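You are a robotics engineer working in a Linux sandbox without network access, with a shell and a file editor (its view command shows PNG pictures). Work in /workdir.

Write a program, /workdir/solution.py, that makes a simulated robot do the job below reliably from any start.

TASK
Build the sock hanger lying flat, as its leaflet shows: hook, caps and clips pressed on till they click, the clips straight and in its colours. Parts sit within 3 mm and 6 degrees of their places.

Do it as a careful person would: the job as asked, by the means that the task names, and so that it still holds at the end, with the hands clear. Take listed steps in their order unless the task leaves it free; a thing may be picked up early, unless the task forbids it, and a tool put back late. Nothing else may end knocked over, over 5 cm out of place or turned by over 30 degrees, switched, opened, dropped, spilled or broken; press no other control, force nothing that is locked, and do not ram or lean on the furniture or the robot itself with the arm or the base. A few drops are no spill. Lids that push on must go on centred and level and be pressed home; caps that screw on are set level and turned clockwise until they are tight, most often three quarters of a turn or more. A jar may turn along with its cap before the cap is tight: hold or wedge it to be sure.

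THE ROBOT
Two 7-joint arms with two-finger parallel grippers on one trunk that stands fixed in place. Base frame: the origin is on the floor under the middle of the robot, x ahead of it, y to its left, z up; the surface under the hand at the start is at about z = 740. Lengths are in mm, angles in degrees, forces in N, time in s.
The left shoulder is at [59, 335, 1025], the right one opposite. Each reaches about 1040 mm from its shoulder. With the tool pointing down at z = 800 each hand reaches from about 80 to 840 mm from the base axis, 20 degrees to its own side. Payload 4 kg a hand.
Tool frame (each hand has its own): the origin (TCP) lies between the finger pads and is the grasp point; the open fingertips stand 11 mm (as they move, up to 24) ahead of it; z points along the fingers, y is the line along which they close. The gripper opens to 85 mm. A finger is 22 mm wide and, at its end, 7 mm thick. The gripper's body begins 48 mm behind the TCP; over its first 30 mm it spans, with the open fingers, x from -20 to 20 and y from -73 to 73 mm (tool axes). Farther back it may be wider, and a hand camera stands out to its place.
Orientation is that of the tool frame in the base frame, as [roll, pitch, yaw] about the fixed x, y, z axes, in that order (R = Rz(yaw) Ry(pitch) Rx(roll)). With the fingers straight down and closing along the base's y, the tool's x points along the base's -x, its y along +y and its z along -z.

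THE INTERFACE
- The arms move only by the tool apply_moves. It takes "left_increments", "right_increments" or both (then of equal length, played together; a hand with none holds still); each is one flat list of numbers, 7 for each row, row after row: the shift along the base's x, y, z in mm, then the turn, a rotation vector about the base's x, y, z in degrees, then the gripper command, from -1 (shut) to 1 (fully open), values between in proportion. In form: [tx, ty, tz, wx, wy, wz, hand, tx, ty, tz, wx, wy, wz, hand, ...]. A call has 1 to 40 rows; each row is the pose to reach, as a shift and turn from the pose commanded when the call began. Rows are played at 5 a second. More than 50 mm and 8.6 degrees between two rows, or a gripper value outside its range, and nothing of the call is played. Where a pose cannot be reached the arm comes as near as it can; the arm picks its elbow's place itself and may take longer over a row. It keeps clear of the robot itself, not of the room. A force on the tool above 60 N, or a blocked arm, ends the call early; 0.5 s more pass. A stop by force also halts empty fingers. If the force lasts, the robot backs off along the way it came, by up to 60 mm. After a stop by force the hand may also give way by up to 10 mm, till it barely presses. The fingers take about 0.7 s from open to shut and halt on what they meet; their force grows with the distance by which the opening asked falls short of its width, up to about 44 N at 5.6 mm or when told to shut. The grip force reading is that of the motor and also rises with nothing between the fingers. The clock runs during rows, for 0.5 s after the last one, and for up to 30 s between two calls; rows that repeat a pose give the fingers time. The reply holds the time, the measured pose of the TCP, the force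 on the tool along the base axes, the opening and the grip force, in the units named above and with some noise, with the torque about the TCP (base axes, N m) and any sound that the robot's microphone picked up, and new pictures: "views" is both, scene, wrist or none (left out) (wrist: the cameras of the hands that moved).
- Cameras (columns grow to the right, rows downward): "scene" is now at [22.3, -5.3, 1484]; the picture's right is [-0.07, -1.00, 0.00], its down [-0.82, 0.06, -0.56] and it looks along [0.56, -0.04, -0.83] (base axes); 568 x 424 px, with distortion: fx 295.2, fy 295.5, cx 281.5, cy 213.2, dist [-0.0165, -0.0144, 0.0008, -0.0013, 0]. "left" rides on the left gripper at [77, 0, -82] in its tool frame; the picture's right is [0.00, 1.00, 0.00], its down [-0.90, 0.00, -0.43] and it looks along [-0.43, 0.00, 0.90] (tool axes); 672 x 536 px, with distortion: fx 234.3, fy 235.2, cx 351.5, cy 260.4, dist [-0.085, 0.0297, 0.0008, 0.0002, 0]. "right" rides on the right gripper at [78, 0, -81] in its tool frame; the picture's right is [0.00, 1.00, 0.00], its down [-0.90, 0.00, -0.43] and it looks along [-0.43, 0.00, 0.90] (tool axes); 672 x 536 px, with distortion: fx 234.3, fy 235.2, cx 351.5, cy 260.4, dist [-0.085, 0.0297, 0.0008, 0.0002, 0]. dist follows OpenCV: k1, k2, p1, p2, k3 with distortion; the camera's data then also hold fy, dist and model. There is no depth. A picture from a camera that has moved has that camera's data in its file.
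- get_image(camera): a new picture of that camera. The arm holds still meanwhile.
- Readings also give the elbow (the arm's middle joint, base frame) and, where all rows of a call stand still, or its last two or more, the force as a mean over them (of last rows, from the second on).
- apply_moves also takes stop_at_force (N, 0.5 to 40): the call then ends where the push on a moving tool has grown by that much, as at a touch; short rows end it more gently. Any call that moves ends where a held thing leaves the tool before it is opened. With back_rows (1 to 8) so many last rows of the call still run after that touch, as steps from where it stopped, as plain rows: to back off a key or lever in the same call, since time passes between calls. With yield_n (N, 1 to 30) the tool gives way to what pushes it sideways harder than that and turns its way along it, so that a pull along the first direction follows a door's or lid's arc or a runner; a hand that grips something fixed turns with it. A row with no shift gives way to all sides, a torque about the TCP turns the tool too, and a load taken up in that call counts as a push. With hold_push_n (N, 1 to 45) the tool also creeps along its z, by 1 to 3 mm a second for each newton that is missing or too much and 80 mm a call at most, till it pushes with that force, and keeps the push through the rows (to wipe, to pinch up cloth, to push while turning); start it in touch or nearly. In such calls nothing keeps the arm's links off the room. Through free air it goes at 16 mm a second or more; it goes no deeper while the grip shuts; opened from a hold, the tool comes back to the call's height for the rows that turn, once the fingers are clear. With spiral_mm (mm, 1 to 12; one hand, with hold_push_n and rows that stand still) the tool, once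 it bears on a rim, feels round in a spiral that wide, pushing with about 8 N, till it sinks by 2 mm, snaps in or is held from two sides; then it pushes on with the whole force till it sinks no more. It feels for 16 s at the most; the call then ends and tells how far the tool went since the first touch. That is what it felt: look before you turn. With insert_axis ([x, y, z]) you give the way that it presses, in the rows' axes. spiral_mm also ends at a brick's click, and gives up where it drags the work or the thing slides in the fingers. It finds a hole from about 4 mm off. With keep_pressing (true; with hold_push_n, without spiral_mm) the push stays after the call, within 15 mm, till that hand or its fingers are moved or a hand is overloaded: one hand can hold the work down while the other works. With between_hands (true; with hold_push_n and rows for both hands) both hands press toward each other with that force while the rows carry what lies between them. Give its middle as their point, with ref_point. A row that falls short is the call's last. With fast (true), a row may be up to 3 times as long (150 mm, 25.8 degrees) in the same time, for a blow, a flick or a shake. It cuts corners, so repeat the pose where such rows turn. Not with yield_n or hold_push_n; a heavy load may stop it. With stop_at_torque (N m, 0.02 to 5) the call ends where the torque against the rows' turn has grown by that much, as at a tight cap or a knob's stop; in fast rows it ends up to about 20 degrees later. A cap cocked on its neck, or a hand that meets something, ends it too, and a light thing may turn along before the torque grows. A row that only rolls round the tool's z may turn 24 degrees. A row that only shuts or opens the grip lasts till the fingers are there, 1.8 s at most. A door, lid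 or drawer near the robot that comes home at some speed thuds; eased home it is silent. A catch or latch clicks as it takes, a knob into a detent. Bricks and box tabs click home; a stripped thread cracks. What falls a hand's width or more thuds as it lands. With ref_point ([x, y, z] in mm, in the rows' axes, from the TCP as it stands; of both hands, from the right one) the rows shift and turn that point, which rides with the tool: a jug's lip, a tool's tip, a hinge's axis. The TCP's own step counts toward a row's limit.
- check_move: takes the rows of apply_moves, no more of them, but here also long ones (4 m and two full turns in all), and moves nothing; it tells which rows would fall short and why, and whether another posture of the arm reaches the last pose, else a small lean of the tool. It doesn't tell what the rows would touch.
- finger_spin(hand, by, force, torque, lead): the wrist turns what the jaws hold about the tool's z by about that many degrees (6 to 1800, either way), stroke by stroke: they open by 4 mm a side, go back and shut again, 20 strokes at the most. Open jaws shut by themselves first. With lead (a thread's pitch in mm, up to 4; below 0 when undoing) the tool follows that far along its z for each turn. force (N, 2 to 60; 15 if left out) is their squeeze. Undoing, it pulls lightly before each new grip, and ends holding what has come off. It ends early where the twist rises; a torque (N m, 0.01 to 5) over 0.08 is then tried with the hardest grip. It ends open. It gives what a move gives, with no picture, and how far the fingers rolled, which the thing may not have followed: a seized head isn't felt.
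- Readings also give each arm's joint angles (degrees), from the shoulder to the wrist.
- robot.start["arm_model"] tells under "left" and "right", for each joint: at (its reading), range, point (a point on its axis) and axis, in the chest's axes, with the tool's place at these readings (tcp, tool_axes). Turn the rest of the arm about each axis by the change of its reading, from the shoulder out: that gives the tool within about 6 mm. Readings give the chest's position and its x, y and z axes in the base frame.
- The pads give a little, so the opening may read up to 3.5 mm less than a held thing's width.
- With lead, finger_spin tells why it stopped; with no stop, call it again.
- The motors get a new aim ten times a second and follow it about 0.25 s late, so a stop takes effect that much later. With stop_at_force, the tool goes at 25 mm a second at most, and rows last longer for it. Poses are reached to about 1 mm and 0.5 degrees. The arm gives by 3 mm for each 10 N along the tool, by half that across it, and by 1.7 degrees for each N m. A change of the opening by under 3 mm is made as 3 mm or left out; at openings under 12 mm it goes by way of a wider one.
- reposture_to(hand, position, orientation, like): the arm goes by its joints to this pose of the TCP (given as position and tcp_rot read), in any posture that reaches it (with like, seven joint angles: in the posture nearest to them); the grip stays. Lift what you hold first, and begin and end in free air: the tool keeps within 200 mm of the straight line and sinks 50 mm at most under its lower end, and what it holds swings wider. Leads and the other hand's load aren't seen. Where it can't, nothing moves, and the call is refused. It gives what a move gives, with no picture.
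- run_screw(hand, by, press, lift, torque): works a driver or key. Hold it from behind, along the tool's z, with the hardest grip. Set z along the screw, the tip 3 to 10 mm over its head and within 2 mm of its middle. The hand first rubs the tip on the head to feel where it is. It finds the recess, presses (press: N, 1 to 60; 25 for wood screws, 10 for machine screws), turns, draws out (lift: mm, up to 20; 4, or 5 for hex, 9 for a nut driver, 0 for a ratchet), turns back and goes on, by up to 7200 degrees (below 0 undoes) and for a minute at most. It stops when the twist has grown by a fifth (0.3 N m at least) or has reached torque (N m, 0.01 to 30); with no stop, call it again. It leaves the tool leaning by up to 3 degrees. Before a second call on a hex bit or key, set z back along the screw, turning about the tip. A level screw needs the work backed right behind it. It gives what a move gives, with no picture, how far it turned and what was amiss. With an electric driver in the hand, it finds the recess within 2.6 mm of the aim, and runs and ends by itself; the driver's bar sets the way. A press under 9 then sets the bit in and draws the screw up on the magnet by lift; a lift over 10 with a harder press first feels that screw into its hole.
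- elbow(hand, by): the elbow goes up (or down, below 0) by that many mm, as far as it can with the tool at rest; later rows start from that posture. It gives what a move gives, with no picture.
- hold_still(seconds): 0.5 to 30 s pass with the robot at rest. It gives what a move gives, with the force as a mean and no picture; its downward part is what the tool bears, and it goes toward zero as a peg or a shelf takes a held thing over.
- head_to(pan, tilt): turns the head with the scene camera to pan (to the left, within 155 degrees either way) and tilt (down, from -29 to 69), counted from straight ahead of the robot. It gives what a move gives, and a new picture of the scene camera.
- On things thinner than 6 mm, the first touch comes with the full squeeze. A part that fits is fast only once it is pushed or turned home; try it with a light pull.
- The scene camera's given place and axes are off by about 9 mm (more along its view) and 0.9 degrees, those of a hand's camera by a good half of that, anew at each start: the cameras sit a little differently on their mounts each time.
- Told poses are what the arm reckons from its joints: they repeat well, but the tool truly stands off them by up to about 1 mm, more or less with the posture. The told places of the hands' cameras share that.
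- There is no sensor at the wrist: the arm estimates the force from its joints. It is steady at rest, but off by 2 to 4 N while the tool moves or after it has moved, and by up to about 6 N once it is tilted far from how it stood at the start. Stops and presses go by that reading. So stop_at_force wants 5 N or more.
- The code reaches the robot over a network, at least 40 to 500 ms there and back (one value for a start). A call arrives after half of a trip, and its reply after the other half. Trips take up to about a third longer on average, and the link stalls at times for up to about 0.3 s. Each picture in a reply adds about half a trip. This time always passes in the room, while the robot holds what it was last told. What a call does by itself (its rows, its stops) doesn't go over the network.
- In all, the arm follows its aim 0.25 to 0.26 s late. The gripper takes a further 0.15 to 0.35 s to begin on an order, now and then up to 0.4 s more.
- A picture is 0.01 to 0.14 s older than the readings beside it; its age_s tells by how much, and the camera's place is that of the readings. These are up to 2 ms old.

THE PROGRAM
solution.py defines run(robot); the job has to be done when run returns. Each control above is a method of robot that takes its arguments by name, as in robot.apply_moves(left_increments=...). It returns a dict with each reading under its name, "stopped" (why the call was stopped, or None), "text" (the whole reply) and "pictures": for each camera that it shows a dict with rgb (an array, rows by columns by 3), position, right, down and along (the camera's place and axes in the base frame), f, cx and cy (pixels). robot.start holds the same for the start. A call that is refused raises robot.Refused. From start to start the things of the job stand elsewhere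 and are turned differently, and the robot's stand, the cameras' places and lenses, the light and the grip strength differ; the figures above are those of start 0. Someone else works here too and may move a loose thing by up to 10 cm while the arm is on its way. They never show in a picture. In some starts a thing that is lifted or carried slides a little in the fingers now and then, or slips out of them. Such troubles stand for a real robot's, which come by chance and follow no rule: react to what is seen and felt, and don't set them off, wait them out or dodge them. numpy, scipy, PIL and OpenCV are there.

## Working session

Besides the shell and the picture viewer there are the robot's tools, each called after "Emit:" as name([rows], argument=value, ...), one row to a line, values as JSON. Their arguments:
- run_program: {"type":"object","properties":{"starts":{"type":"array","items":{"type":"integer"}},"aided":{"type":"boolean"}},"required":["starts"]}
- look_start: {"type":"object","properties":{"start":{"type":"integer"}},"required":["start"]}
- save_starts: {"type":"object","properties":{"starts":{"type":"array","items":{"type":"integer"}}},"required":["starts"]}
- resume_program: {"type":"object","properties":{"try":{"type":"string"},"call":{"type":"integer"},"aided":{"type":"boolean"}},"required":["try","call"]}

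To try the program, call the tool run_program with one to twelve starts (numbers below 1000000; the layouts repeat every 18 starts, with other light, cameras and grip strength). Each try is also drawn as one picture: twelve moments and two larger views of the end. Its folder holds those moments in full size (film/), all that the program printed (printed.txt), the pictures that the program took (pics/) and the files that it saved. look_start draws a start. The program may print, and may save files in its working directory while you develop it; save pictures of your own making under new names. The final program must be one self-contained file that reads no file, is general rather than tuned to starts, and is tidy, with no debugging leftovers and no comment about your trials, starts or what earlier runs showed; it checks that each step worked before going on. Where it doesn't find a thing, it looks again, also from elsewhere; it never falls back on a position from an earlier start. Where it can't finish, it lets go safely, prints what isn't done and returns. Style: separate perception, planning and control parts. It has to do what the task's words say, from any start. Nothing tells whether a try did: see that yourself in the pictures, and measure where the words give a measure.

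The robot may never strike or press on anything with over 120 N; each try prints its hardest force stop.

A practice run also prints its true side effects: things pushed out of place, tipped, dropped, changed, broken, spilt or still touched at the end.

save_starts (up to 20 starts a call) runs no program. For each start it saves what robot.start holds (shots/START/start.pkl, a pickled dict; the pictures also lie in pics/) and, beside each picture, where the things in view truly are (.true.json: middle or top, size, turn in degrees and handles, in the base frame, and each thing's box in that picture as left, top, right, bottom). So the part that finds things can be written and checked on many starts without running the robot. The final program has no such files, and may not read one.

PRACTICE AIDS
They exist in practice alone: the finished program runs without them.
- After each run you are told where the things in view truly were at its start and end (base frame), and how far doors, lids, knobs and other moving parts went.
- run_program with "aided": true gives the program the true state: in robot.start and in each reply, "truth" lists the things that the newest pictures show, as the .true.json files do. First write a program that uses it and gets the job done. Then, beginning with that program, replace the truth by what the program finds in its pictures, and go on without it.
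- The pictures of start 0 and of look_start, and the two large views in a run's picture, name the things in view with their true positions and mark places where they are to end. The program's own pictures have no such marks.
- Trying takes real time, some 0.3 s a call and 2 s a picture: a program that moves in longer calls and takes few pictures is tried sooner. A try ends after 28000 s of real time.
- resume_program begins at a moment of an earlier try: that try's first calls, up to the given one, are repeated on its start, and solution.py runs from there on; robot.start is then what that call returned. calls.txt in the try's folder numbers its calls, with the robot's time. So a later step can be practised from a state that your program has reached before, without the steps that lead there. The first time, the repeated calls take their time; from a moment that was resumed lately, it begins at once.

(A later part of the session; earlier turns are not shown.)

Emit:
run_program(starts=[5,7,8,10], aided=true)

```text
start 5: the program ran to its end; ended at 903 s after 540 calls; force stops 0; side effects: none; picture: runs/023_start5/film.png
truly, at the start (base frame, mm): white hanger frame middle [715.0, -65.0, 760.0], turned -90.0 degrees; teal hanger bar middle [529.0, -65.0, 760.0], turned -90.0 degrees; grey hanger link middle [728.0, 356.0, 755.0], turned 84.0 degrees; grey hanger link middle [854.0, -494.0, 748.0], turned 1.0 degrees; teal hanger hook middle [765.0, -315.0, 756.0], turned -90.0 degrees; black press cap middle [817.0, 60.0, 755.0], turned -173.0 degrees; black press cap middle [857.0, 241.0, 746.0], turned 101.0 degrees; black press cap middle [858.0, -234.0, 746.0], turned 110.0 degrees; black press cap middle [730.0, -390.0, 755.0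], turned -90.0 degrees; red hanger clip middle [618.0, 107.0, 756.0], turned -180.0 degrees; yellow hanger clip middle [642.0, -464.0, 756.0], turned -74.0 degrees; blue hanger clip middle [559.0, 304.0, 756.0], turned -9.0 degrees; blue hanger clip middle [663.0, -318.0, 756.0], turned -98.0 degrees; yellow hanger clip middle [531.0, -510.0, 756.0], turned -178.0 degrees; red hanger clip middle [694.0, 285.0, 756.0], turned -60.0 degrees; blue hanger clip middle [514.0, -323.0, 756.0], turned -48.0 degrees
truly, at the end (base frame, mm): white hanger frame middle [725.0, -67.0, 760.0], turned -89.0 degrees; teal hanger bar middle [608.0, -69.0, 761.0], turned -89.0 degrees; grey hanger link middle [648.0, 81.0, 766.0], turned 91.0 degrees; grey hanger link middle [655.0, -218.0, 766.0], turned 91.0 degrees; teal hanger hook middle [783.0, -65.0, 756.0], turned -88.0 degrees; black press cap middle [696.0, 83.0, 770.0], turned -168.0 degrees; black press cap middle [600.0, 81.0, 770.0], turned 103.0 degrees; black press cap middle [704.0, -217.0, 770.0], turned 111.0 degrees; black press cap middle [607.0, -219.0, 770.0], turned -89.0 degrees; red hanger clip middle [571.0, -139.0, 756.0], turned -89.0 degrees; yellow hanger clip middle [570.0, -93.0, 756.0], turned -88.0 degrees; blue hanger clip middle [665.0, -46.0, 756.0], turned -88.0 degrees; blue hanger clip middle [572.0, -185.0, 756.0], turned -89.0 degrees; yellow hanger clip middle [569.0, -47.0, 756.0], turned -89.0 degrees; red hanger clip middle [663.0, 47.0, 756.0], turned -88.0 degrees; blue hanger clip middle [567.0, 45.0, 756.0], turned -88.0 degrees
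The sock hanger is built.

start 7: the program ran to its end; ended at 990 s after 614 calls; force stops 0; side effects: none; picture: runs/023_start7/film.png
truly, at the start (base frame, mm): white hanger frame middle [665.0, 35.0, 760.0], turned -90.0 degrees; teal hanger bar middle [524.0, 2.0, 760.0], turned 91.0 degrees; grey hanger link middle [737.0, 262.0, 755.0], turned 166.0 degrees; grey hanger link middle [735.0, -201.0, 755.0], turned 69.0 degrees; teal hanger hook middle [758.0, -83.0, 756.0], turned 168.0 degrees; black press cap middle [807.0, 393.0, 746.0], turned 89.0 degrees; black press cap middle [743.0, 61.0, 755.0], turned -126.0 degrees; black press cap middle [699.0, -327.0, 755.0], turned 136.0 degrees; black press cap middle [832.0, -281.0, 746.0], turned 37.0 degrees; red hanger clip middle [469.0, 129.0, 756.0], turned 6.0 degrees; yellow hanger clip middle [471.0, -191.0, 756.0], turned -6.0 degrees; blue hanger clip middle [461.0, 461.0, 756.0], turned -130.0 degrees; blue hanger clip middle [580.0, -270.0, 756.0], turned -90.0 degrees; yellow hanger clip middle [481.0, -411.0, 755.0], turned 7.0 degrees; red hanger clip middle [597.0, 235.0, 756.0], turned -85.0 degrees; blue hanger clip middle [646.0, -181.0, 756.0], turned 172.0 degrees
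truly, at the end (base frame, mm): white hanger frame middle [678.0, 19.0, 760.0], turned -91.0 degrees; teal hanger bar middle [560.0, 21.0, 761.0], turned -91.0 degrees; grey hanger link middle [606.0, 170.0, 766.0], turned 89.0 degrees; grey hanger link middle [602.0, -130.0, 766.0], turned 89.0 degrees; teal hanger hook middle [735.0, 20.0, 756.0], turned -87.0 degrees; black press cap middle [558.0, 171.0, 770.0], turned 88.0 degrees; black press cap middle [655.0, 169.0, 770.0], turned -129.0 degrees; black press cap middle [649.0, -131.0, 770.0], turned 134.0 degrees; black press cap middle [553.0, -129.0, 770.0], turned 37.0 degrees; red hanger clip middle [616.0, -95.0, 756.0], turned -91.0 degrees; yellow hanger clip middle [617.0, -49.0, 756.0], turned -91.0 degrees; blue hanger clip middle [618.0, -3.0, 756.0], turned -91.0 degrees; blue hanger clip middle [523.0, 136.0, 756.0], turned -90.0 degrees; yellow hanger clip middle [521.0, -2.0, 756.0], turned -91.0 degrees; red hanger clip middle [620.0, 135.0, 756.0], turned -91.0 degrees; blue hanger clip middle [520.0, -93.0, 756.0], turned -91.0 degrees
The sock hanger is built.

start 8: the program ran to its end; ended at 1093 s after 601 calls; force stops 0; side effects: none; picture: runs/023_start8/film.png
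truly, at the start (base frame, mm): white hanger frame middle [615.0, 85.0, 760.0], turned -90.0 degrees; teal hanger bar middle [429.0, 85.0, 760.0], turned -90.0 degrees; grey hanger link middle [715.0, 518.0, 755.0], turned -49.0 degrees; grey hanger link middle [889.0, -176.0, 746.0], turned 50.0 degrees; teal hanger hook middle [739.0, -117.0, 754.0], turned -5.0 degrees; black press cap middle [705.0, 324.0, 755.0], turned -147.0 degrees; black press cap middle [621.0, 492.0, 755.0], turned 2.0 degrees; black press cap middle [661.0, -201.0, 755.0], turned -111.0 degrees; black press cap middle [618.0, -281.0, 755.0], turned 113.0 degrees; red hanger clip middle [527.0, 458.0, 756.0], turned 101.0 degrees; yellow hanger clip middle [417.0, -115.0, 756.0], turned 111.0 degrees; blue hanger clip middle [393.0, 304.0, 757.0], turned -84.0 degrees; blue hanger clip middle [530.0, -265.0, 756.0], turned 33.0 degrees; yellow hanger clip middle [450.0, -381.0, 749.0], turned -2.0 degrees; red hanger clip middle [408.0, 538.0, 747.0], turned -80.0 degrees; blue hanger clip middle [543.0, -162.0, 756.0], turned 125.0 degrees
truly, at the end (base frame, mm): white hanger frame middle [630.0, 84.0, 760.0], turned -90.0 degrees; teal hanger bar middle [513.0, 85.0, 761.0], turned -90.0 degrees; grey hanger link middle [556.0, 235.0, 766.0], turned -90.0 degrees; grey hanger link middle [556.0, -66.0, 766.0], turned 90.0 degrees; teal hanger hook middle [688.0, 85.0, 756.0], turned -88.0 degrees; black press cap middle [604.0, 234.0, 770.0], turned -146.0 degrees; black press cap middle [508.0, 235.0, 770.0], turned 2.0 degrees; black press cap middle [605.0, -66.0, 770.0], turned -81.0 degrees; black press cap middle [508.0, -65.0, 770.0], turned 113.0 degrees; red hanger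 clip middle [474.0, 153.0, 756.0], turned -90.0 degrees; yellow hanger clip middle [571.0, 15.0, 756.0], turned -90.0 degrees; blue hanger clip middle [474.0, -31.0, 756.0], turned -90.0 degrees; blue hanger clip middle [571.0, 107.0, 756.0], turned -90.0 degrees; yellow hanger clip middle [474.0, 61.0, 756.0], turned -90.0 degrees; red hanger clip middle [474.0, 15.0, 756.0], turned -90.0 degrees; blue hanger clip middle [571.0, 61.0, 756.0], turned -90.0 degrees
Trouble: the fingers missed the teal hook
Trouble: the right arm was stopped: stopped in row 6 (right hand): the held thing left the tool; the commanded pose is now the measured one
The sock hanger is built.

start 10: the program ran to its end; ended at 1195 s after 740 calls; force stops 0; side effects: none; picture: runs/023_start10/film.png
truly, at the start (base frame, mm): white hanger frame middle [665.0, 35.0, 760.0], turned -90.0 degrees; teal hanger bar middle [479.0, 35.0, 760.0], turned -90.0 degrees; grey hanger link middle [773.0, 480.0, 754.0], turned -71.0 degrees; grey hanger link middle [758.0, -413.0, 753.0], turned 75.0 degrees; teal hanger hook middle [834.0, -217.0, 747.0], turned -142.0 degrees; black press cap middle [745.0, 304.0, 755.0], turned -25.0 degrees; black press cap middle [825.0, 202.0, 746.0], turned -53.0 degrees; black press cap middle [800.0, -19.0, 746.0], turned 57.0 degrees; black press cap middle [717.0, -206.0, 755.0], turned 111.0 degrees; red hanger clip middle [602.0, 216.0, 756.0], turned 8.0 degrees; yellow hanger clip middle [456.0, -301.0, 756.0], turned -46.0 degrees; blue hanger clip middle [545.0, 297.0, 756.0], turned 18.0 degrees; blue hanger clip middle [563.0, -81.0, 756.0], turned -41.0 degrees; yellow hanger clip middle [505.0, -409.0, 756.0],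 turned -152.0 degrees; red hanger clip middle [600.0, 416.0, 756.0], turned 1.0 degrees; blue hanger clip middle [482.0, -218.0, 756.0], turned -98.0 degrees
truly, at the end (base frame, mm): white hanger frame middle [792.0, 47.0, 760.0], turned -70.0 degrees; teal hanger bar middle [682.0, 8.0, 761.0], turned -70.0 degrees; grey hanger link middle [672.0, 163.0, 766.0], turned -70.0 degrees; grey hanger link middle [773.0, -118.0, 766.0], turned 109.0 degrees; teal hanger hook middle [847.0, 66.0, 756.0], turned -71.0 degrees; black press cap middle [717.0, 179.0, 770.0], turned -5.0 degrees; black press cap middle [627.0, 147.0, 770.0], turned -32.0 degrees; black press cap middle [728.0, -135.0, 770.0], turned 106.0 degrees; black press cap middle [819.0, -103.0, 770.0], turned 130.0 degrees; red hanger clip middle [697.0, 135.0, 756.0], turned -70.0 degrees; yellow hanger clip middle [713.0, 91.0, 756.0], turned -70.0 degrees; blue hanger clip middle [744.0, 5.0, 756.0], turned -70.0 degrees; blue hanger clip middle [728.0, 48.0, 756.0], turned -70.0 degrees; yellow hanger clip middle [653.0, -27.0, 756.0], turned -71.0 degrees; red hanger clip middle [775.0, -82.0, 756.0], turned -70.0 degrees; blue hanger clip middle [684.0, -113.0, 756.0], turned -71.0 degrees
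Trouble: the left arm was stopped: stopped in row 1 (left hand): the held thing left the tool; the commanded pose is now the measured one
Trouble: the right arm was stopped: stopped in row 1 (right hand): the held thing left the tool; the commanded pose is now the measured one
Trouble: the fingers have no room at the bar's clip 1
Trouble: the left arm was stopped: stopped in row 8 (left hand): the held thing left the tool; the commanded pose is now the measured one
Trouble: the fingers have no room at the bar's clip 1
Trouble: the fingers have no room at the bar's clip 1
Trouble: the fingers have no room at the bar's clip 1
Trouble: the fingers have no room at the bar's clip 1
Trouble: the fingers have no room at the bar's clip 1
Trouble: the fingers have no room at the bar's clip 1
Trouble: the left arm was stopped: stopped in row 6 (left hand): the held thing left the tool; the commanded pose is now the measured one
Trouble: the fingers have no room at the bar's clip 1
Trouble: the work has moved
Stopped: too much went wrong
Not done: the straight seat of the left link, the straight seat of the right link, the straight seat of the bar
```

```bash
cd /workdir && ./sm 023_start10 0 90
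```

```text
98:red clip r0 [520 15 h175] [y-5 p8 r-0] w18 o44) -> [651 -168 h0]
126:red clip r0 [596 249 h97] [y97 p8 r-0] w18 o44) -> [663 239 h0]
149:blue clip r0 [584 -56 h48] [y48 p8 r-0] w18 o44) -> [759 191 h0]
173:teal hook r0 [812 -187 740 h-52] [y-52 p28 r-0] w15 o31) -> <the hook>
190: > press_with_fingertips <the hook>
219:teal bar r0 [474 35 h0] [y90 p8 r-0] w27 o53) -> [543 35 h0]
248:grey link r0 [757 -409 748 h166 t17] [y-13 p8 r-0] w15 o41) -> [706 -384 h0]
271:grey link r0 [706 -383 h1] [y1 p12 r-0] w12 o28) -> <the right link>
312:grey link r0 [771 476 h17 t16] [y17 p8 r-0] w15 o41) -> [705 455 h0]
335:grey link r0 [705 455 h-0] [y-0 p12 r-0] w12 o28) -> <the left link>
342: !! TROUBLE  row 1 (left hand): the held thing left the tool
367:grey link r0 [705 455 h-0] [y-0 p12 r-0] w12 o28) -> <the left link>
406:black cap r0 [744 302 h0] [y-0 p12 r-0] w16 o32) -> <the frame's left cap>
442:black cap r0 [824 200 740 h0] [y-0 p12 r-0] w16 o32) -> <the bar's left cap>
478:black cap r0 [716 -204 h0] [y-0 p12 r-0] w16 o32) -> <the frame's right cap>
514:black cap r0 [799 -19 740 h0] [y-30 p20 r-0] w16 o26) -> <the bar's right cap>
549:red clip r0 [664 239 h0] [y0 p12 r-0] w18 o34) -> <the frame's clip 1>
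584:blue clip r0 [760 191 h0] [y0 p12 r-0] w18 o34) -> <the frame's clip 3>
619:blue clip r0 [535 328 h107] [y107 p12 r-0] w18 o34) -> <the frame's clip 4>
654:red clip r0 [599 448 h91] [y91 p12 r-0] w18 o34) -> <the frame's clip 6>
690:yellow clip r0 [611 -351 h-60] [y-60 p12 r-0] w18 o34) -> <the frame's clip 5>
725:yellow clip r0 [480 -276 h43] [y43 p4 r-0] w18 o34) -> <the frame's clip 2>
760:red clip r0 [541 -162 h-8] [y-8 p12 r-0] w18 o34) -> <the bar's clip 5>
796:blue clip r0 [515 -222 h-7] [y-7 p4 r-0] w18 o34) -> <the bar's clip 6>
831:red clip r0 [651 -168 h0] [y0 p12 r-0] w18 o34) -> <the bar's clip 2>
867:yellow clip r0 [521 -437 h-62] [y-62 p12 r-0] w18 o34) -> <the bar's clip 4>
881: !! TROUBLE  row 1 (right hand): the held thing left the tool
906:yellow clip r0 [685 10 763 h-1 t10] [y-1 p8 r-0] w18 o44) -> [579 -24 h0]
929:yellow clip r0 [579 -25 h-0] [y-0 p12 r-0] w18 o34) -> <the bar's clip 4>
966:blue clip r0 [425 425 740 h94] [y93 p-4 r-10] w18 o44) -> [603 407 h0]
995:blue clip r0 [604 406 h-2] [y-2 p12 r-0] w18 o34) -> <the bar's clip 1>
1005: !! TROUBLE the fingers have no room at the bar's clip 1 -> [603 407 h0]
1011: !! TROUBLE  row 8 (left hand): the held thing left the tool
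1036:blue clip r0 [615 374 h27] [y27 p12 r-0] w18 o34) -> <the bar's clip 1>
1046: !! TROUBLE the fingers have no room at the bar's clip 1 -> [615 359 h0]
1079:yellow clip r0 [430 249 740 h-85] [y-85 p-4 r10] w15 o41) -> [603 263 h0]
1104:yellow clip r0 [603 262 h0] [y0 p12 r-0] w18 o34) -> <the bar's clip 3>
1139:blue clip r0 [615 359 h-0] [y-0 p12 r-0] w18 o34) -> <the bar's clip 1>
1149: !! TROUBLE the fingers have no room at the bar's clip 1 -> [615 359 h0]
1182:blue clip r0 [615 359 h0] [y0 p12 r-0] w18 o34) -> <the bar's clip 1>
1192: !! TROUBLE the fingers have no room at the bar's clip 1 -> [615 359 h0]
1225:blue clip r0 [615 359 h-0] [y-0 p12 r-0] w18 o34) -> <the bar's clip 1>
1235: !! TROUBLE the fingers have no room at the bar's clip 1 -> [615 359 h0]
1268:blue clip r0 [615 359 h0] [y0 p12 r-0] w18 o34) -> <the bar's clip 1>
1278: !! TROUBLE the fingers have no room at the bar's clip 1 -> [615 359 h0]
1311:blue clip r0 [616 359 h0] [y0 p12 r-0] w18 o34) -> <the bar's clip 1>
1321: !! TROUBLE the fingers have no room at the bar's clip 1 -> [615 359 h0]
1327: !! TROUBLE  row 6 (left hand): the held thing left the tool
1352:blue clip r0 [618 300 h37] [y37 p12 r-0] w18 o34) -> <the bar's clip 1>
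1362: !! TROUBLE the fingers have no room at the bar's clip 1 -> [627 275 h0]
1395:blue clip r0 [628 275 h-0] [y-0 p12 r-0] w18 o34) -> <the bar's clip 1>
1460:INSPECTED hook 0 -0 h-0; left link None; frame's left cap -0 -0 h-0; frame's clip 1 0 -0 h0; frame's clip 2 -0 -0 h0; frame's clip 3 0 -0 h0; right link 2 12 h-15; f
1461:> straighten <the right link> 16
1501:!! TROUBLE the work has moved
1502:!! TROUBLE too much went wrong
1506:END 740 calls 1194 s; cpu 78
```

```bash
cd /workdir && ls && wc -l src/*.py && cat build.sh && cat src/00_head.py src/10_parts.py
```

```text
ba.py
base.py
build.sh
cal0.pkl
cam.py
data
dev.py
dev_data.py
ed.py
ex
kin_test.py
lg
ortho.py
pics
runs
shots
show_true.py
sm
solution.py
src
start0
t_cal.py
t_cap.py
t_cap2.py
t_col.py
t_comp.py
t_crop.py
t_crop2.py
t_find.py
t_lay2.py
t_layout.py
t_leaf.py
t_link.py
t_lk.py
t_lk_data.py
t_ov.py
t_ov2.py
t_plan.py
t_shape.py
t_sim.py
t_stem.py
t_tmp.py
t_tmp2.py
t_track.py
v
wrap
    88 src/00_head.py
   195 src/10_parts.py
   257 src/20_view.py
   149 src/24_layout.py
   259 src/26_find.py
   187 src/30_scene.py
   228 src/40_kinematics.py
   418 src/44_plan.py
   152 src/60_arm.py
   163 src/62_scout.py
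   237 src/64_handler.py
   122 src/70_job.py
  2455 total
#!/bin/bash
# build.sh [final] [extra python lines]
cd /workdir
cat src/*.py > solution.py
if [ "$1" != final ]; then
  cat wrap/dev_wrap.py >> solution.py
  [ -n "$1" ] && printf '%s\n' "$1" >> solution.py
fi
python3 -c "import ast;ast.parse(open('solution.py').read())" && wc -l solution.py
"""Builds the sock hanger that the leaflet shows, with the two hand cameras as the only eyes.

Lengths are in mm, angles in degrees, forces in N. A pose is a 4 x 4 matrix.
"""
import itertools
from dataclasses import dataclass, field, replace
from functools import cached_property, lru_cache

import cv2
import numpy as np
from scipy.spatial import ConvexHull, cKDTree
from scipy.spatial.transform import Rotation


# ======================================================================================
# Geometry
# ======================================================================================

SIDES = ('left', 'right')
UP = np.array([0.0, 0.0, 1.0])


def shift(x=0.0, y=0.0, z=0.0):
    pose = np.eye(4)
    pose[:3, 3] = x, y, z
    return pose


def turn(x=0.0, y=0.0, z=0.0):
    """The pose that turns by a rotation vector."""
    pose = np.eye(4)
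    pose[:3, :3] = cv2.Rodrigues(np.radians([x, y, z]).astype(float))[0]
    return pose


def rotation_vector(pose):
    return Rotation.from_matrix(pose[:3, :3]).as_rotvec(degrees=True)


def inverse(pose):
    return np.linalg.inv(pose)


def apply(pose, points):
    return np.asarray(points, float) @ pose[:3, :3].T + pose[:3, 3]


def place_of(pose):
    return pose[:3, 3].copy()


def at_height(pose, z):
    return shift(z=z - pose[2, 3]) @ pose


def turned_about(pose, point, vector):
    return shift(*point) @ turn(*vector) @ shift(*-np.asarray(point)) @ pose


def halfway(first, second):
    middle = (place_of(first) + place_of(second)) / 2
    return turned_about(shift(*middle - place_of(first)) @ first, middle, rotation_vector(second @ inverse(first)) / 2)


def heading(pose):
    """The turn of a pose about the vertical, whatever its tilt."""
    return np.degrees(np.arctan2(pose[1, 0] - pose[0, 1], pose[0, 0] + pose[1, 1]))


def wrap(angle):
    return (angle + 180.0) % 360.0 - 180.0


def distance(a, b):
    """The level distance between two poses."""
    return float(np.hypot(*(a[:2, 3] - b[:2, 3])))


DOWN = turn(x=180)


def tool_axes(yaw=0.0, pitch=0.0, roll=0.0):
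    """Fingers down, the camera toward yaw; pitch leans the fingertips toward the camera's side."""
    return turn(z=yaw) @ turn(y=-pitch) @ turn(x=roll) @ DOWN


class Trouble(Exception):
    """A step did not go as planned."""


# ======================================================================================
# The kit. A part's x points toward the hook's end of the finished hanger, its z up from
# its underside. A shape is a list of convex solids, each given by its corners.
# ======================================================================================

def prism(outline, bottom, top):
    return [np.array([[x, y, z] for z in {bottom, top} for x, y in outline], float)]


def box(x0, x1, y0, y1, bottom, top):
    return prism(list(itertools.product((x0, x1), (y0, y1))), bottom, top)


def arc(x, y, radius, angles):
    return [(x + radius * np.cos(a), y + radius * np.sin(a)) for a in np.radians(angles)]


def disc(x, y, radius, bottom, top):
    return prism(arc(x, y, radius, np.arange(0, 360, 15)), bottom, top)


def ring(x, y, inner, outer, bottom, top, first=0.0, last=360.0):
    angles = np.linspace(first, last, 19)
    return [prism(arc(x, y, inner, pair) + arc(x, y, outer, pair), bottom, top)[0]
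            for pair in zip(angles, angles[1:])]


def beam(start, end, width, bottom, top):
    """A straight strip in short lengths, so that it can bend with the lens."""
    start, end = np.array(start, float), np.array(end, float)
    length = np.linalg.norm(end - start)
    across = np.array([start[1] - end[1], end[0] - start[0]]) * width / 2 / length
    stations = np.linspace(start, end, int(length // 25) + 2)
    return [prism([a - across, a + across, b - across, b + across], bottom, top)[0]
            for a, b in zip(stations, stations[1:])]


def mirrored(shape):
    return shape + [solid * [1, -1, 1] for solid in shape]


RAIL_WIDTH, RAIL_HEIGHT = 18.0, 10.0
CLIP_PINS = np.linspace(115, -115, 6)  # along a rail, from left to right
END_PINS = (150.0, -150.0)
SHORT_PIN_TOP, END_PIN_TOP = 18.0, 23.0
APEX = 48.0
RAIL_SPACING = 96.0
FRAME_ON_BOARD = 30.0  # ahead of the board's middle: there the whole hanger lies on the board
CAP_SEAT = 15.0
CLIP_COLOURS = ('red', 'yellow', 'blue')


def rail(bottom):
    return beam((0, -160), (0, 160), RAIL_WIDTH, bottom, RAIL_HEIGHT)


def triangle(bottom):
    struts = mirrored(beam((2.4, 148), (48.15, 8), 11.65, bottom, RAIL_HEIGHT))
    return rail(bottom) + struts + disc(APEX, 0, 12, bottom, RAIL_HEIGHT)


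RAIL_PINS = ([disc(0, y, 3, RAIL_HEIGHT, SHORT_PIN_TOP)[0] for y in CLIP_PINS]
             + [disc(0, y, 3, RAIL_HEIGHT, END_PIN_TOP)[0] for y in END_PINS])
BARE_PIN = disc(0, 0, 3, -0.5, END_PIN_TOP - CAP_SEAT)  # what a link leaves free, in the axes of the cap's seat
FACES = {'frame': triangle(RAIL_HEIGHT), 'bar': rail(RAIL_HEIGHT) + disc(9, 0, 9, RAIL_HEIGHT, RAIL_HEIGHT)}
FACE_SEEMS_LOWER = 0.85  # than it is, since its lit edges are rounded
SHAPES = {
    'frame': triangle(0) + RAIL_PINS + disc(APEX, 0, 3, RAIL_HEIGHT, SHORT_PIN_TOP),
    'bar': rail(0) + disc(9, 0, 9, 0, RAIL_HEIGHT) + RAIL_PINS,
    'hook': (ring(0, 0, 3.4, 7.5, 10, 14) + box(5, 15, -4, 4, 10, 14) + box(14.5, 33, -6, 6, 0, 14)
             + ring(52, 0, 17.7, 25.8, 0, 14, -180, 100)),
    'link': (ring(48, 0, 3.4, 9, 0, 4.5) + ring(-48, 0, 3.4, 9, 0, 4.5) + beam((-43, 0), (43, 0), 12, 0, 4.5)
             + box(-24, 24, -6, 6, 4.5, 13)),
    'clip': (ring(0, 0, 3.4, 7.5, 10, 14) + box(-44, -5, -2.2, 2.2, 10, 14)
             + prism([(-75, -5.3), (-75, 5.3), (-60.5, -7.9), (-60.5, 7.9), (-44, -7.2), (-44, 7.2)], 0, 14)
             + mirrored(prism([(-44, 2.2), (-44, 7.2), (-13, 5.4), (-13, 9.3)], 0, 14))),
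    'cap': [np.vstack(disc(0, 0, 8, 0, 9.8) + disc(0, 0, 6.2, 11.5, 11.5) + disc(0, 0, 3, 12, 12))],
}
HULLS = {kind: (corners := np.vstack(shape))[ConvexHull(corners).vertices] for kind, shape in SHAPES.items()}
MIDDLES = {'frame': (10, 0, 5), 'bar': (0, 0, 5), 'hook': (44, 0, 7), 'link': (0, 0, 5),
           'clip': (-42, 0, 7), 'cap': (0, 0, 6)}
RESTS = {  # the turns after which a part lies still; the first is the right way up
    'frame': [turn()],
    'bar': [turn(), turn(y=90), turn(y=-90)],
    'hook': [turn(), turn(x=180)],
    'link': [turn(), turn(x=111), turn(x=180)],
    'clip': [turn(), turn(x=90), turn(x=-90), turn(x=180)],
    'cap': [turn(), turn(y=90), turn(y=180)],
}


def cloud(shape, step=1.5):
    """Points along the edges and across the faces of a shape."""
    points = []
    for solid in shape:
        for a, b in itertools.combinations(solid, 2):
            points.append(np.linspace(a, b, int(np.linalg.norm(b - a) / step) + 2))
    points = np.vstack(points)
    return points[np.unique(np.round(points / step), axis=0, return_index=True)[1]]


CLOUDS = {kind: cloud(shape) for kind, shape in SHAPES.items()}


def lying(kind, rest, x, y, yaw, level):
    """The pose of a part that lies on a level surface with its middle over x, y."""
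    pose = turn(z=yaw) @ RESTS[kind][rest] @ shift(*-np.array(MIDDLES[kind], float))
    return shift(x, y, level - apply(pose, HULLS[kind])[:, 2].min()) @ pose


@dataclass(eq=False)
class Part:
    kind: str
    colour: str
    pose: np.ndarray
    rest: int = 0  # which of RESTS it lies in
    score: float = 0.0  # how well it matched the picture
    handled: int = 0  # how often it was taken up
    failures: int = 0  # how often something went wrong with it
    slot: 'Slot' = None  # the one on whose pin it was put
    doubted: bool = False  # it may not lie as it seems to, so it is laid down afresh before it is mounted

    @property
    def middle(self):
        return apply(self.pose, MIDDLES[self.kind])

    @property
    def lean(self):
        """Its pose without the turn of its rest."""
        return self.pose @ inverse(RESTS[self.kind][self.rest])

    @property
    def yaw(self):
        return heading(self.lean)

    @property
    def tilt(self):
        return np.degrees(np.arccos(min(1.0, self.lean[2, 2])))

    @property
    def name(self):
        return f'{self.colour} {self.kind}'


@dataclass(eq=False)
class Slot:
    """A part's place in the finished hanger."""
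    kind: str
    colour: str
    base: str  # what it sits on
    seat: np.ndarray  # its pose in the axes of that
    name: str
    filled: bool = False


def building_steps(frame_colours, bar_colours):
    """The leaflet's steps in their order, each as the slots that it fills."""
    ends = list(zip(SIDES, END_PINS))
    return [
        [Slot('frame', 'white', 'board', shift(FRAME_ON_BOARD), 'the frame')],
        [Slot('hook', 'teal', 'frame', shift(APEX), 'the hook')],
        [Slot('bar', 'teal', 'frame', shift(-RAIL_SPACING), 'the bar')],
        [Slot('link', 'grey', 'frame', shift(-RAIL_SPACING / 2, y, RAIL_HEIGHT), f'the {side} link')
         for side, y in ends],
        [Slot('cap', 'black', base, shift(0, y, CAP_SEAT), f"the {base}'s {side} cap")
         for base in ('frame', 'bar') for side, y in ends],
        *([Slot('clip', colour, base, shift(0, y), f"the {base}'s clip {number}")
           for number, (colour, y) in enumerate(zip(colours, CLIP_PINS), 1)]
          for base, colours in (('frame', frame_colours), ('bar', bar_colours)))]


BOARD_DEPTH, BOARD_WIDTH, BOARD_THICKNESS = 340.0, 880.0, 9.0
BOARD = [box(x, x + 34, y, y + 40, 0, 0)[0] for x in np.arange(-170, 170, 34) for y in np.arange(-440, 440, 40)]
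TABLE_HEIGHT, TABLE_WIDTH = 740.0, 1240.0
LEAFLET_WIDTH, LEAFLET_HEIGHT, LEAFLET_LEAN = 420.0, 297.0, 30.0
FULL_OPENING = 85.0


def finger_reach(width):
    """How far the fingertips stand ahead of the grasp point."""
    return 24 - 57 + np.sqrt(57 ** 2 - (width / 2 - 6) ** 2)


def hand_shape(width):
    """The gripper as its own camera sees it."""
    half, tip = width / 2, finger_reach(width)
    finger = (box(-11, 11, half, half + 7.5, tip - 38, tip)
              + [np.array([[x, y, z] for x in (-12, 12)
                           for y, z in ((half + 2, tip - 18), (half + 9, tip - 18), (half + 2, tip - 45),
                                        (half + 30, tip - 45), (half + 30, tip - 56))])]
              + [np.array([[x, y, z] for x in (-20, 20)
                           for y, z in ((half, tip - 41), (half + 32, tip - 48), (6, -85), (75, -85))])])
    return mirrored(finger) + box(-20, 20, -40, 40, -85, -47)
```

```bash
cd /workdir && cat src/70_job.py
```

```text
# ======================================================================================
# Control: the job
# ======================================================================================

MOST_TROUBLES, MOST_STEPS, MOST_INSPECTIONS = 25, 400, 5


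class Builder:
    """Looks, plans and acts, one part at a time, till the hanger is built."""

    def __init__(self, robot, arms, scout):
        self.refusal, self.arms, self.scout, self.scene = robot.Refused, arms, scout, scout.scene
        self.planner = Planner(self.scene, {arm.side: arm.reach for arm in arms})
        self.handler = Handler(arms, self.scene)
        self.part = None  # the one being dealt with
        self.errors, self.inspections = None, 0  # how the parts of the built hanger lay when last seen

    def search(self, slots):
        names = {f'{slot.colour} {slot.kind}' for slot in slots}
        known = [part for part in self.scene.loose if part.name in names]
        for part in known:
            part.failures += 1
        if not self.scout.search([part.middle for part in known],
                                 lambda: self.planner.next_plan(slots, self.arms.working.side)):
            raise Trouble(f'no {" or ".join(sorted(names))} can be found and taken')

    def advance(self, slots):
        """Takes one step toward filling the slots."""
        scene, planner = self.scene, self.planner
        for part in scene.loose:
            if part.kind == slots[0].kind and part.kind in FACES and planner.in_place(part):
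                self.part = part
                return scene.fill(slots[0], part) if part in scene.fresh else self.scout.look_at(part, part.yaw + 90)
        plan = planner.next_plan(slots, self.arms.working.side)
        if plan is None:
            return self.search(slots)
        self.part = plan.grasp.part
        if plan.side != self.arms.working.side or self.part not in scene.fresh:
            self.arms.use(plan.side)
            return self.scout.look_at(self.part, heading(plan.grasp.tool @ DOWN))
        self.handler.pick(plan.grasp)
        return self.handler.mount(plan.slot) if plan.slot else self.handler.lay_down(plan.target)

    def touch_up(self):
        """Inspects the built hanger and straightens what needs it. Returns whether nothing more is to be done."""
        self.errors = self.scout.inspect()
        self.inspections += 1
        crooked = self.planner.crooked(self.errors, self.inspections)
        if self.inspections >= MOST_INSPECTIONS:
            return True
        for slot, askew in crooked:
            self.handler.straighten(slot, askew)
        return not crooked

    def recover(self):
        """After trouble: lays down what is held, and looks again at all that may have changed."""
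        scene, arm = self.scene, self.arms.working
        below = np.r_[arm.pose[:2, 3], scene.level]
        self.handler.free_hand()
        if arm.grasp:
            self.handler.lay_down(self.planner.resting_place(arm.grasp, arm.side))
        self.scout.review()
        self.scout.look_around(below, 230, 170)
        scene.fresh = []

    def step(self):
        """Does the next thing. Returns whether the job is finished."""
        self.part = None
        for rail in self.planner.strayed_rails():
            self.scene.loosen(rail)
        slots = self.scene.next_slots()
        if not slots:
            return self.touch_up()
        self.advance(slots)
        return False

    def build(self):
        troubles, disturbed = 0, False
        for _ in range(MOST_STEPS):
            try:
                if disturbed:
                    self.recover()
                    disturbed = False
                if self.step():
                    return
            except (Trouble, self.refusal) as trouble:
                troubles, disturbed = troubles + 1, True
                print(f'Trouble: {trouble}')
                if troubles > MOST_TROUBLES:
                    raise Trouble('too much went wrong') from trouble
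                if self.part:
                    self.part.failures += 1
                    self.part.doubted = bool(self.arms.working.grasp) or self.part.failures > 1
                    self.part = None
        raise Trouble('the job makes no headway')

    def undone(self):
        if self.scene.next_slots():
            return [slot.name for slot in self.scene.slots if not slot.filled]
        if self.errors is None:
            return ['the final check']
        return [f'the straight seat of {slot.name}' for slot, error in self.errors.items() if not sits_well(error)]


def run(robot):
    arms = Arms(robot)
    scout = Scout(arms)
    try:
        scout.explore()
    except (Trouble, robot.Refused) as trouble:
        print(f'Stopped: {trouble}\nNot done: the whole hanger')
        return
    builder = Builder(robot, arms, scout)
    for stage in (builder.build, builder.handler.withdraw):
        try:
            stage()
        except (Trouble, robot.Refused) as trouble:
            print(f'Stopped: {trouble}')
    undone = builder.undone()
    print('Not done: ' + ', '.join(undone) if undone else 'The sock hanger is built.')
```

```bash
cd /workdir && cat src/64_handler.py
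```

```text
# ======================================================================================
# Control: handling the parts
# ======================================================================================

PIN_DEPTH = 8.0  # how far a part goes down its pin


class Handler:
    """Picks parts up, lays them down, mounts and straightens them with the working arm."""

    def __init__(self, arms, scene):
        self.arms, self.scene = arms, scene

    @property
    def arm(self):
        return self.arms.working

    def rise(self):
        self.arm.move(self.arm.raised(self.arm.pose, self.scene.level), row_shift=15)

    def check_load(self, view):
        """Sees how the held part really lies in the fingers. Returns whether that is plain."""
        arm = self.arm
        if not arm.grasp.holds(arm.width):
            raise Trouble(f'the {arm.held.name} has slipped out of the fingers')
        part = find_held(view, arm.held)
        if part.score > 0.45:
            arm.grasp.grip = inverse(arm.pose) @ part.pose
        return part.score > 0.45

    def pick(self, grasp):
        arm, part, level = self.arm, grasp.part, self.scene.level
        above = shift(z=24 + grasp.sink) @ grasp.tool
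        arm.opening = grasp.opening
        arm.go(arm.raised(above, level), above, then=[grasp.tool])
        short = arm.lower(shift(z=grasp.sink) @ grasp.tool, 4)
        if short > 2:  # the force reading errs in motion, so a touch counts only if it comes again
            arm.move(shift(z=4) @ arm.pose)
            short = arm.lower(shift(z=grasp.sink) @ grasp.tool, 2)
        if short < 2 and grasp.sink > 0.5:
            arm.set_opening(grasp.width + SNUG_GAP)
            short = arm.lower(grasp.tool, 2) / 2
        if short > 2:
            raise Trouble(f'the fingers met something at the {part.name}')
        arm.set_opening(0)
        if not grasp.holds(arm.width) or arm.width > grasp.opening - 2:
            raise Trouble(f'the fingers missed the {part.name}')
        missed_by = inverse(grasp.tool) @ arm.pose
        grasp.grip = shift(0, missed_by[1, 3], 0) @ inverse(missed_by) @ grasp.grip
        arm.grasp = grasp
        self.scene.take(part)
        arm.move(shift(z=8) @ arm.pose, arm.raised(arm.pose, level), row_shift=20)

    def let_go(self, gap=RELEASE_GAP):
        """Opens the fingers a little, and draws them back and up; a finger that lies under the part slides out level."""
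        arm = self.arm
        arm.set_opening(arm.width + gap)
        arm.grasp = None
        backward = -arm.pose[:3, 2]
        if lies_sideways(arm.pose):
            goals = [shift(z=2.5) @ arm.pose, shift(*26 * backward[:2], 4) @ arm.pose]
        else:
            goals = [shift(*22 * backward if backward[2] < 0.85 else 14 * UP) @ arm.pose]
        arm.move(*goals, arm.raised(goals[-1], self.scene.level), row_shift=15)

    def lay_down(self, target):
        """Carries the held part to a pose on the board and lets it go there."""
        arm, scene, grasp = self.arm, self.scene, self.arm.grasp
        part, handling, tool = grasp.part, grasp.handling, target @ inverse(grasp.grip)
        over, landed = arm.raised(tool, scene.level), handling.landing(part.kind, target, scene.level)
        if over[2, 3] > arm.pose[2, 3] + 12:
            arm.try_going(at_height(arm.pose, over[2, 3]))
        arm.go(over, then=[tool])
        view = arm.look()
        self.check_load(view)
        part.pose = arm.held.pose
        scene.observe(view, apply(landed, MIDDLES[part.kind]), 100, arm.held)
        if scene.obstacles(part).space(apply(landed, CLOUDS[part.kind])).min() < 3:
            raise Trouble(f'something lies where the {part.name} was to go')
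        tool = let_go_at(grasp, target, scene.level) @ inverse(grasp.grip)
        arm.move(shift(z=22) @ tool)
        arm.lower(shift(z=-5 * lies_sideways(tool)) @ tool, 4)
        part.pose, part.rest = handling.landing(part.kind, arm.held.pose, scene.level), handling.rest
        part.doubted = False
        scene.loose.append(part)
        scene.fresh, scene.passed_on = [], part
        self.let_go(handling.gap)

    def thread(self, start, goal, tries):
        """Lowers an eye from just above its pin to well down it. Returns whether it went on."""
        arm, search = self.arm, PinSearch()
        for _ in range(tries):
            offset = shift(*search.next_offset())
            arm.settle(offset @ start)
            if arm.lower(offset @ goal, 1.5) < 0.62 * (start[2, 3] - goal[2, 3] - 3):
                return True
            search.missed(place_of(arm.pose) - place_of(start))
            arm.move(shift(z=start[2, 3] - arm.pose[2, 3] + 1) @ arm.pose)
        return False

    def thread_link(self, slot, tries):
        """Tilts the link onto the bar's pin first, then draws the bar along till the frame's pin fits too."""
        arm, scene = self.arm, self.scene
        seat, tool = scene.place(slot), inverse(arm.grasp.grip)
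        pin = apply(scene.bar.pose, [0, slot.seat[1, 3], END_PIN_TOP])
        tilted = turn(z=heading(seat)) @ turn(y=-5) @ shift(RAIL_SPACING / 2)
        start, goal = (shift(*pin + height * UP) @ tilted @ tool for height in (3, -5.5))
        arm.move(shift(z=6) @ start, row_shift=20)
        if not self.thread(start, goal, tries):
            return False
        pin = apply(seat, [-RAIL_SPACING / 2, 0, pin[2] - seat[2, 3] - 5.5])
        if not self.thread(shift(*pin) @ tilted @ tool, shift(z=0.5) @ seat @ tool, 2 * tries):
            return False
        arm.lower(at_height(arm.pose, (seat @ tool)[2, 3]), 1.5)
        return True

    def bring_onto_pin(self, slot):
        """Holds the part beside its pin, sees where both are, and threads it."""
        arm, scene = self.arm, self.scene
        rails = [scene.frame, scene.bar] if slot.kind == 'link' else [scene.rail(slot.base)]
        for tries in (3, 5, 8):
            hover = hover_pose(slot, scene.place(slot)) @ inverse(arm.grasp.grip)
            arm.go(arm.raised(hover, scene.level), hover, then=[scene.place(slot) @ inverse(arm.grasp.grip)])
            view = arm.look()
            if not self.check_load(view):
                raise Trouble(f'the part for {slot.name} is held badly')
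            if min([scene.track(view, rail, arm.held) for rail in rails]) < 0.5:
                raise Trouble('the work has moved')
            seat = scene.place(slot) @ inverse(arm.grasp.grip)
            lowest = shift(z=4 if slot.kind == 'hook' else 0) @ seat
            if headroom(scene.obstacles(None), lowest, hand_points(arm.width, arm.width + RELEASE_GAP, -1)) < 0:
                raise Trouble(f'the fingers have no room at {slot.name}')
            if slot.kind == 'link':
                done = self.thread_link(slot, tries)
            else:
                arm.move(at_height(seat, hover[2, 3]), row_shift=20)
                done = self.thread(shift(z=PIN_DEPTH + 3) @ seat, seat, tries)
            if done:
                return
            self.rise()
        raise Trouble(f"the pin for {slot.name} wasn't found")

    def look_at_seat(self, slot):
        """A picture of the part under the hand, and how that lies in its place: None if it isn't seen there."""
        self.arm.set_opening(FULL_OPENING)
        view = self.arm.look()
        if self.scene.track(view, self.scene.rail(slot.base)) < 0.5:
            raise Trouble('the work has moved')
        return view, self.scene.seat_error(view, slot)

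    def hover_over(self, slot, holds):
        """Brings either hand over a part. Returns the first of the holds that it can take from there."""
        scene = self.scene
        for arm, hold in itertools.product(self.arms, holds):
            tool = scene.place(slot) @ hold.tool
            if arm.reach.allows(tool, 30) and headroom(scene.relief([p for p in scene.loose if p.slot is not slot]),
                                                       tool, hand_points(0, hold.opening, 1)) > 0:
                if self.arms.use(arm.side).try_going(arm.raised(tool, scene.level), then=[tool]):
                    return hold
        raise Trouble(f'neither hand gets at {slot.name}')

    def press_with_fingertips(self, slot):
        """Presses a part that sits on its pin with the shut fingertips."""
        hold = self.hover_over(slot, pressing_holds(slot.kind))
        error, arm = self.look_at_seat(slot)[1], self.arm
        if error is None or np.hypot(*error[:2, 3]) > 3:
            raise Trouble(f"the part for {slot.name} isn't on its pin")
        place = self.scene.place(slot) @ turn(z=heading(error))
        arm.clicked = False
        arm.set_opening(0)
        arm.settle(shift(z=12) @ place @ hold.tool)
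        if arm.lower(shift(z=-3) @ place @ hold.tool, 1.5) < 7:
            arm.press(apply(place, hold.point))

    def straighten(self, slot, askew):
        """Turns a mounted part straight by shutting the fingers on it where it should lie."""
        hold = self.hover_over(slot, squaring_holds(slot.kind, askew))
        self.look_at_seat(slot)
        arm, tool = self.arm, self.scene.place(slot) @ hold.tool
        arm.set_opening(hold.opening)
        arm.settle(shift(z=18) @ tool)
        if arm.lower(tool, 3) > 2:
            raise Trouble(f'the fingers met something at {slot.name}')
        arm.set_opening(0)
        self.let_go()

    def mount(self, slot):
        """Brings the held part onto its pin, presses it home and checks it."""
        arm, scene, part = self.arm, self.scene, self.arm.grasp.part
        arm.clicked = False
        self.bring_onto_pin(slot)
        if slot.kind in ('cap', 'clip'):
            arm.lower(at_height(arm.pose, (scene.place(slot) @ inverse(arm.grasp.grip))[2, 3] - 2), 1.5)
            arm.press((place_of(scene.place(slot)) + place_of(arm.pose)) / 2)
        part.pose, part.slot = scene.place(slot), slot
        scene.loose.append(part)
        if arm.clicked:
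            scene.fill(slot, part)
        self.let_go()
        if slot.kind == 'link':
            view, error = self.look_at_seat(slot)
            if not scene.lies_on_pins(view, slot, error):
                raise Trouble(f"{slot.name} doesn't lie on its pins")
            return scene.fill(slot, part)
        if not slot.filled:
            self.press_with_fingertips(slot)
            if not self.arm.clicked:
                raise Trouble(f"{slot.name} didn't click")
            scene.fill(slot, part)
            self.rise()
        error = self.look_at_seat(slot)[1]
        if error is not None and abs(heading(error)) > 2 * STRAIGHT:
            self.straighten(slot, heading(error))

    def free_hand(self):
        """After trouble: lifts the hand clear, and finds out whether it still holds its part."""
        arm, scene = self.arm, self.scene
        if arm.grasp:
            arm.set_opening(0)
        if arm.grasp and not arm.grasp.holds(arm.width):
            scene.loose += [scene.frame] * (arm.grasp.part is scene.frame)
            arm.grasp = None
        if not arm.grasp and arm.opening == 0 and arm.width > 2:
            arm.set_opening(arm.width + RELEASE_GAP)
        self.rise()

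    def withdraw(self):
        """Sets down whatever is held and takes the hand away."""
        arm = self.arm
        if arm.grasp:
            underside = apply(arm.held.pose, HULLS[arm.held.kind])[:, 2].min()
            arm.lower(shift(z=self.scene.level - BOARD_THICKNESS - underside) @ arm.pose, 4)
            self.let_go()
        self.rise()
        self.arms.park()
```

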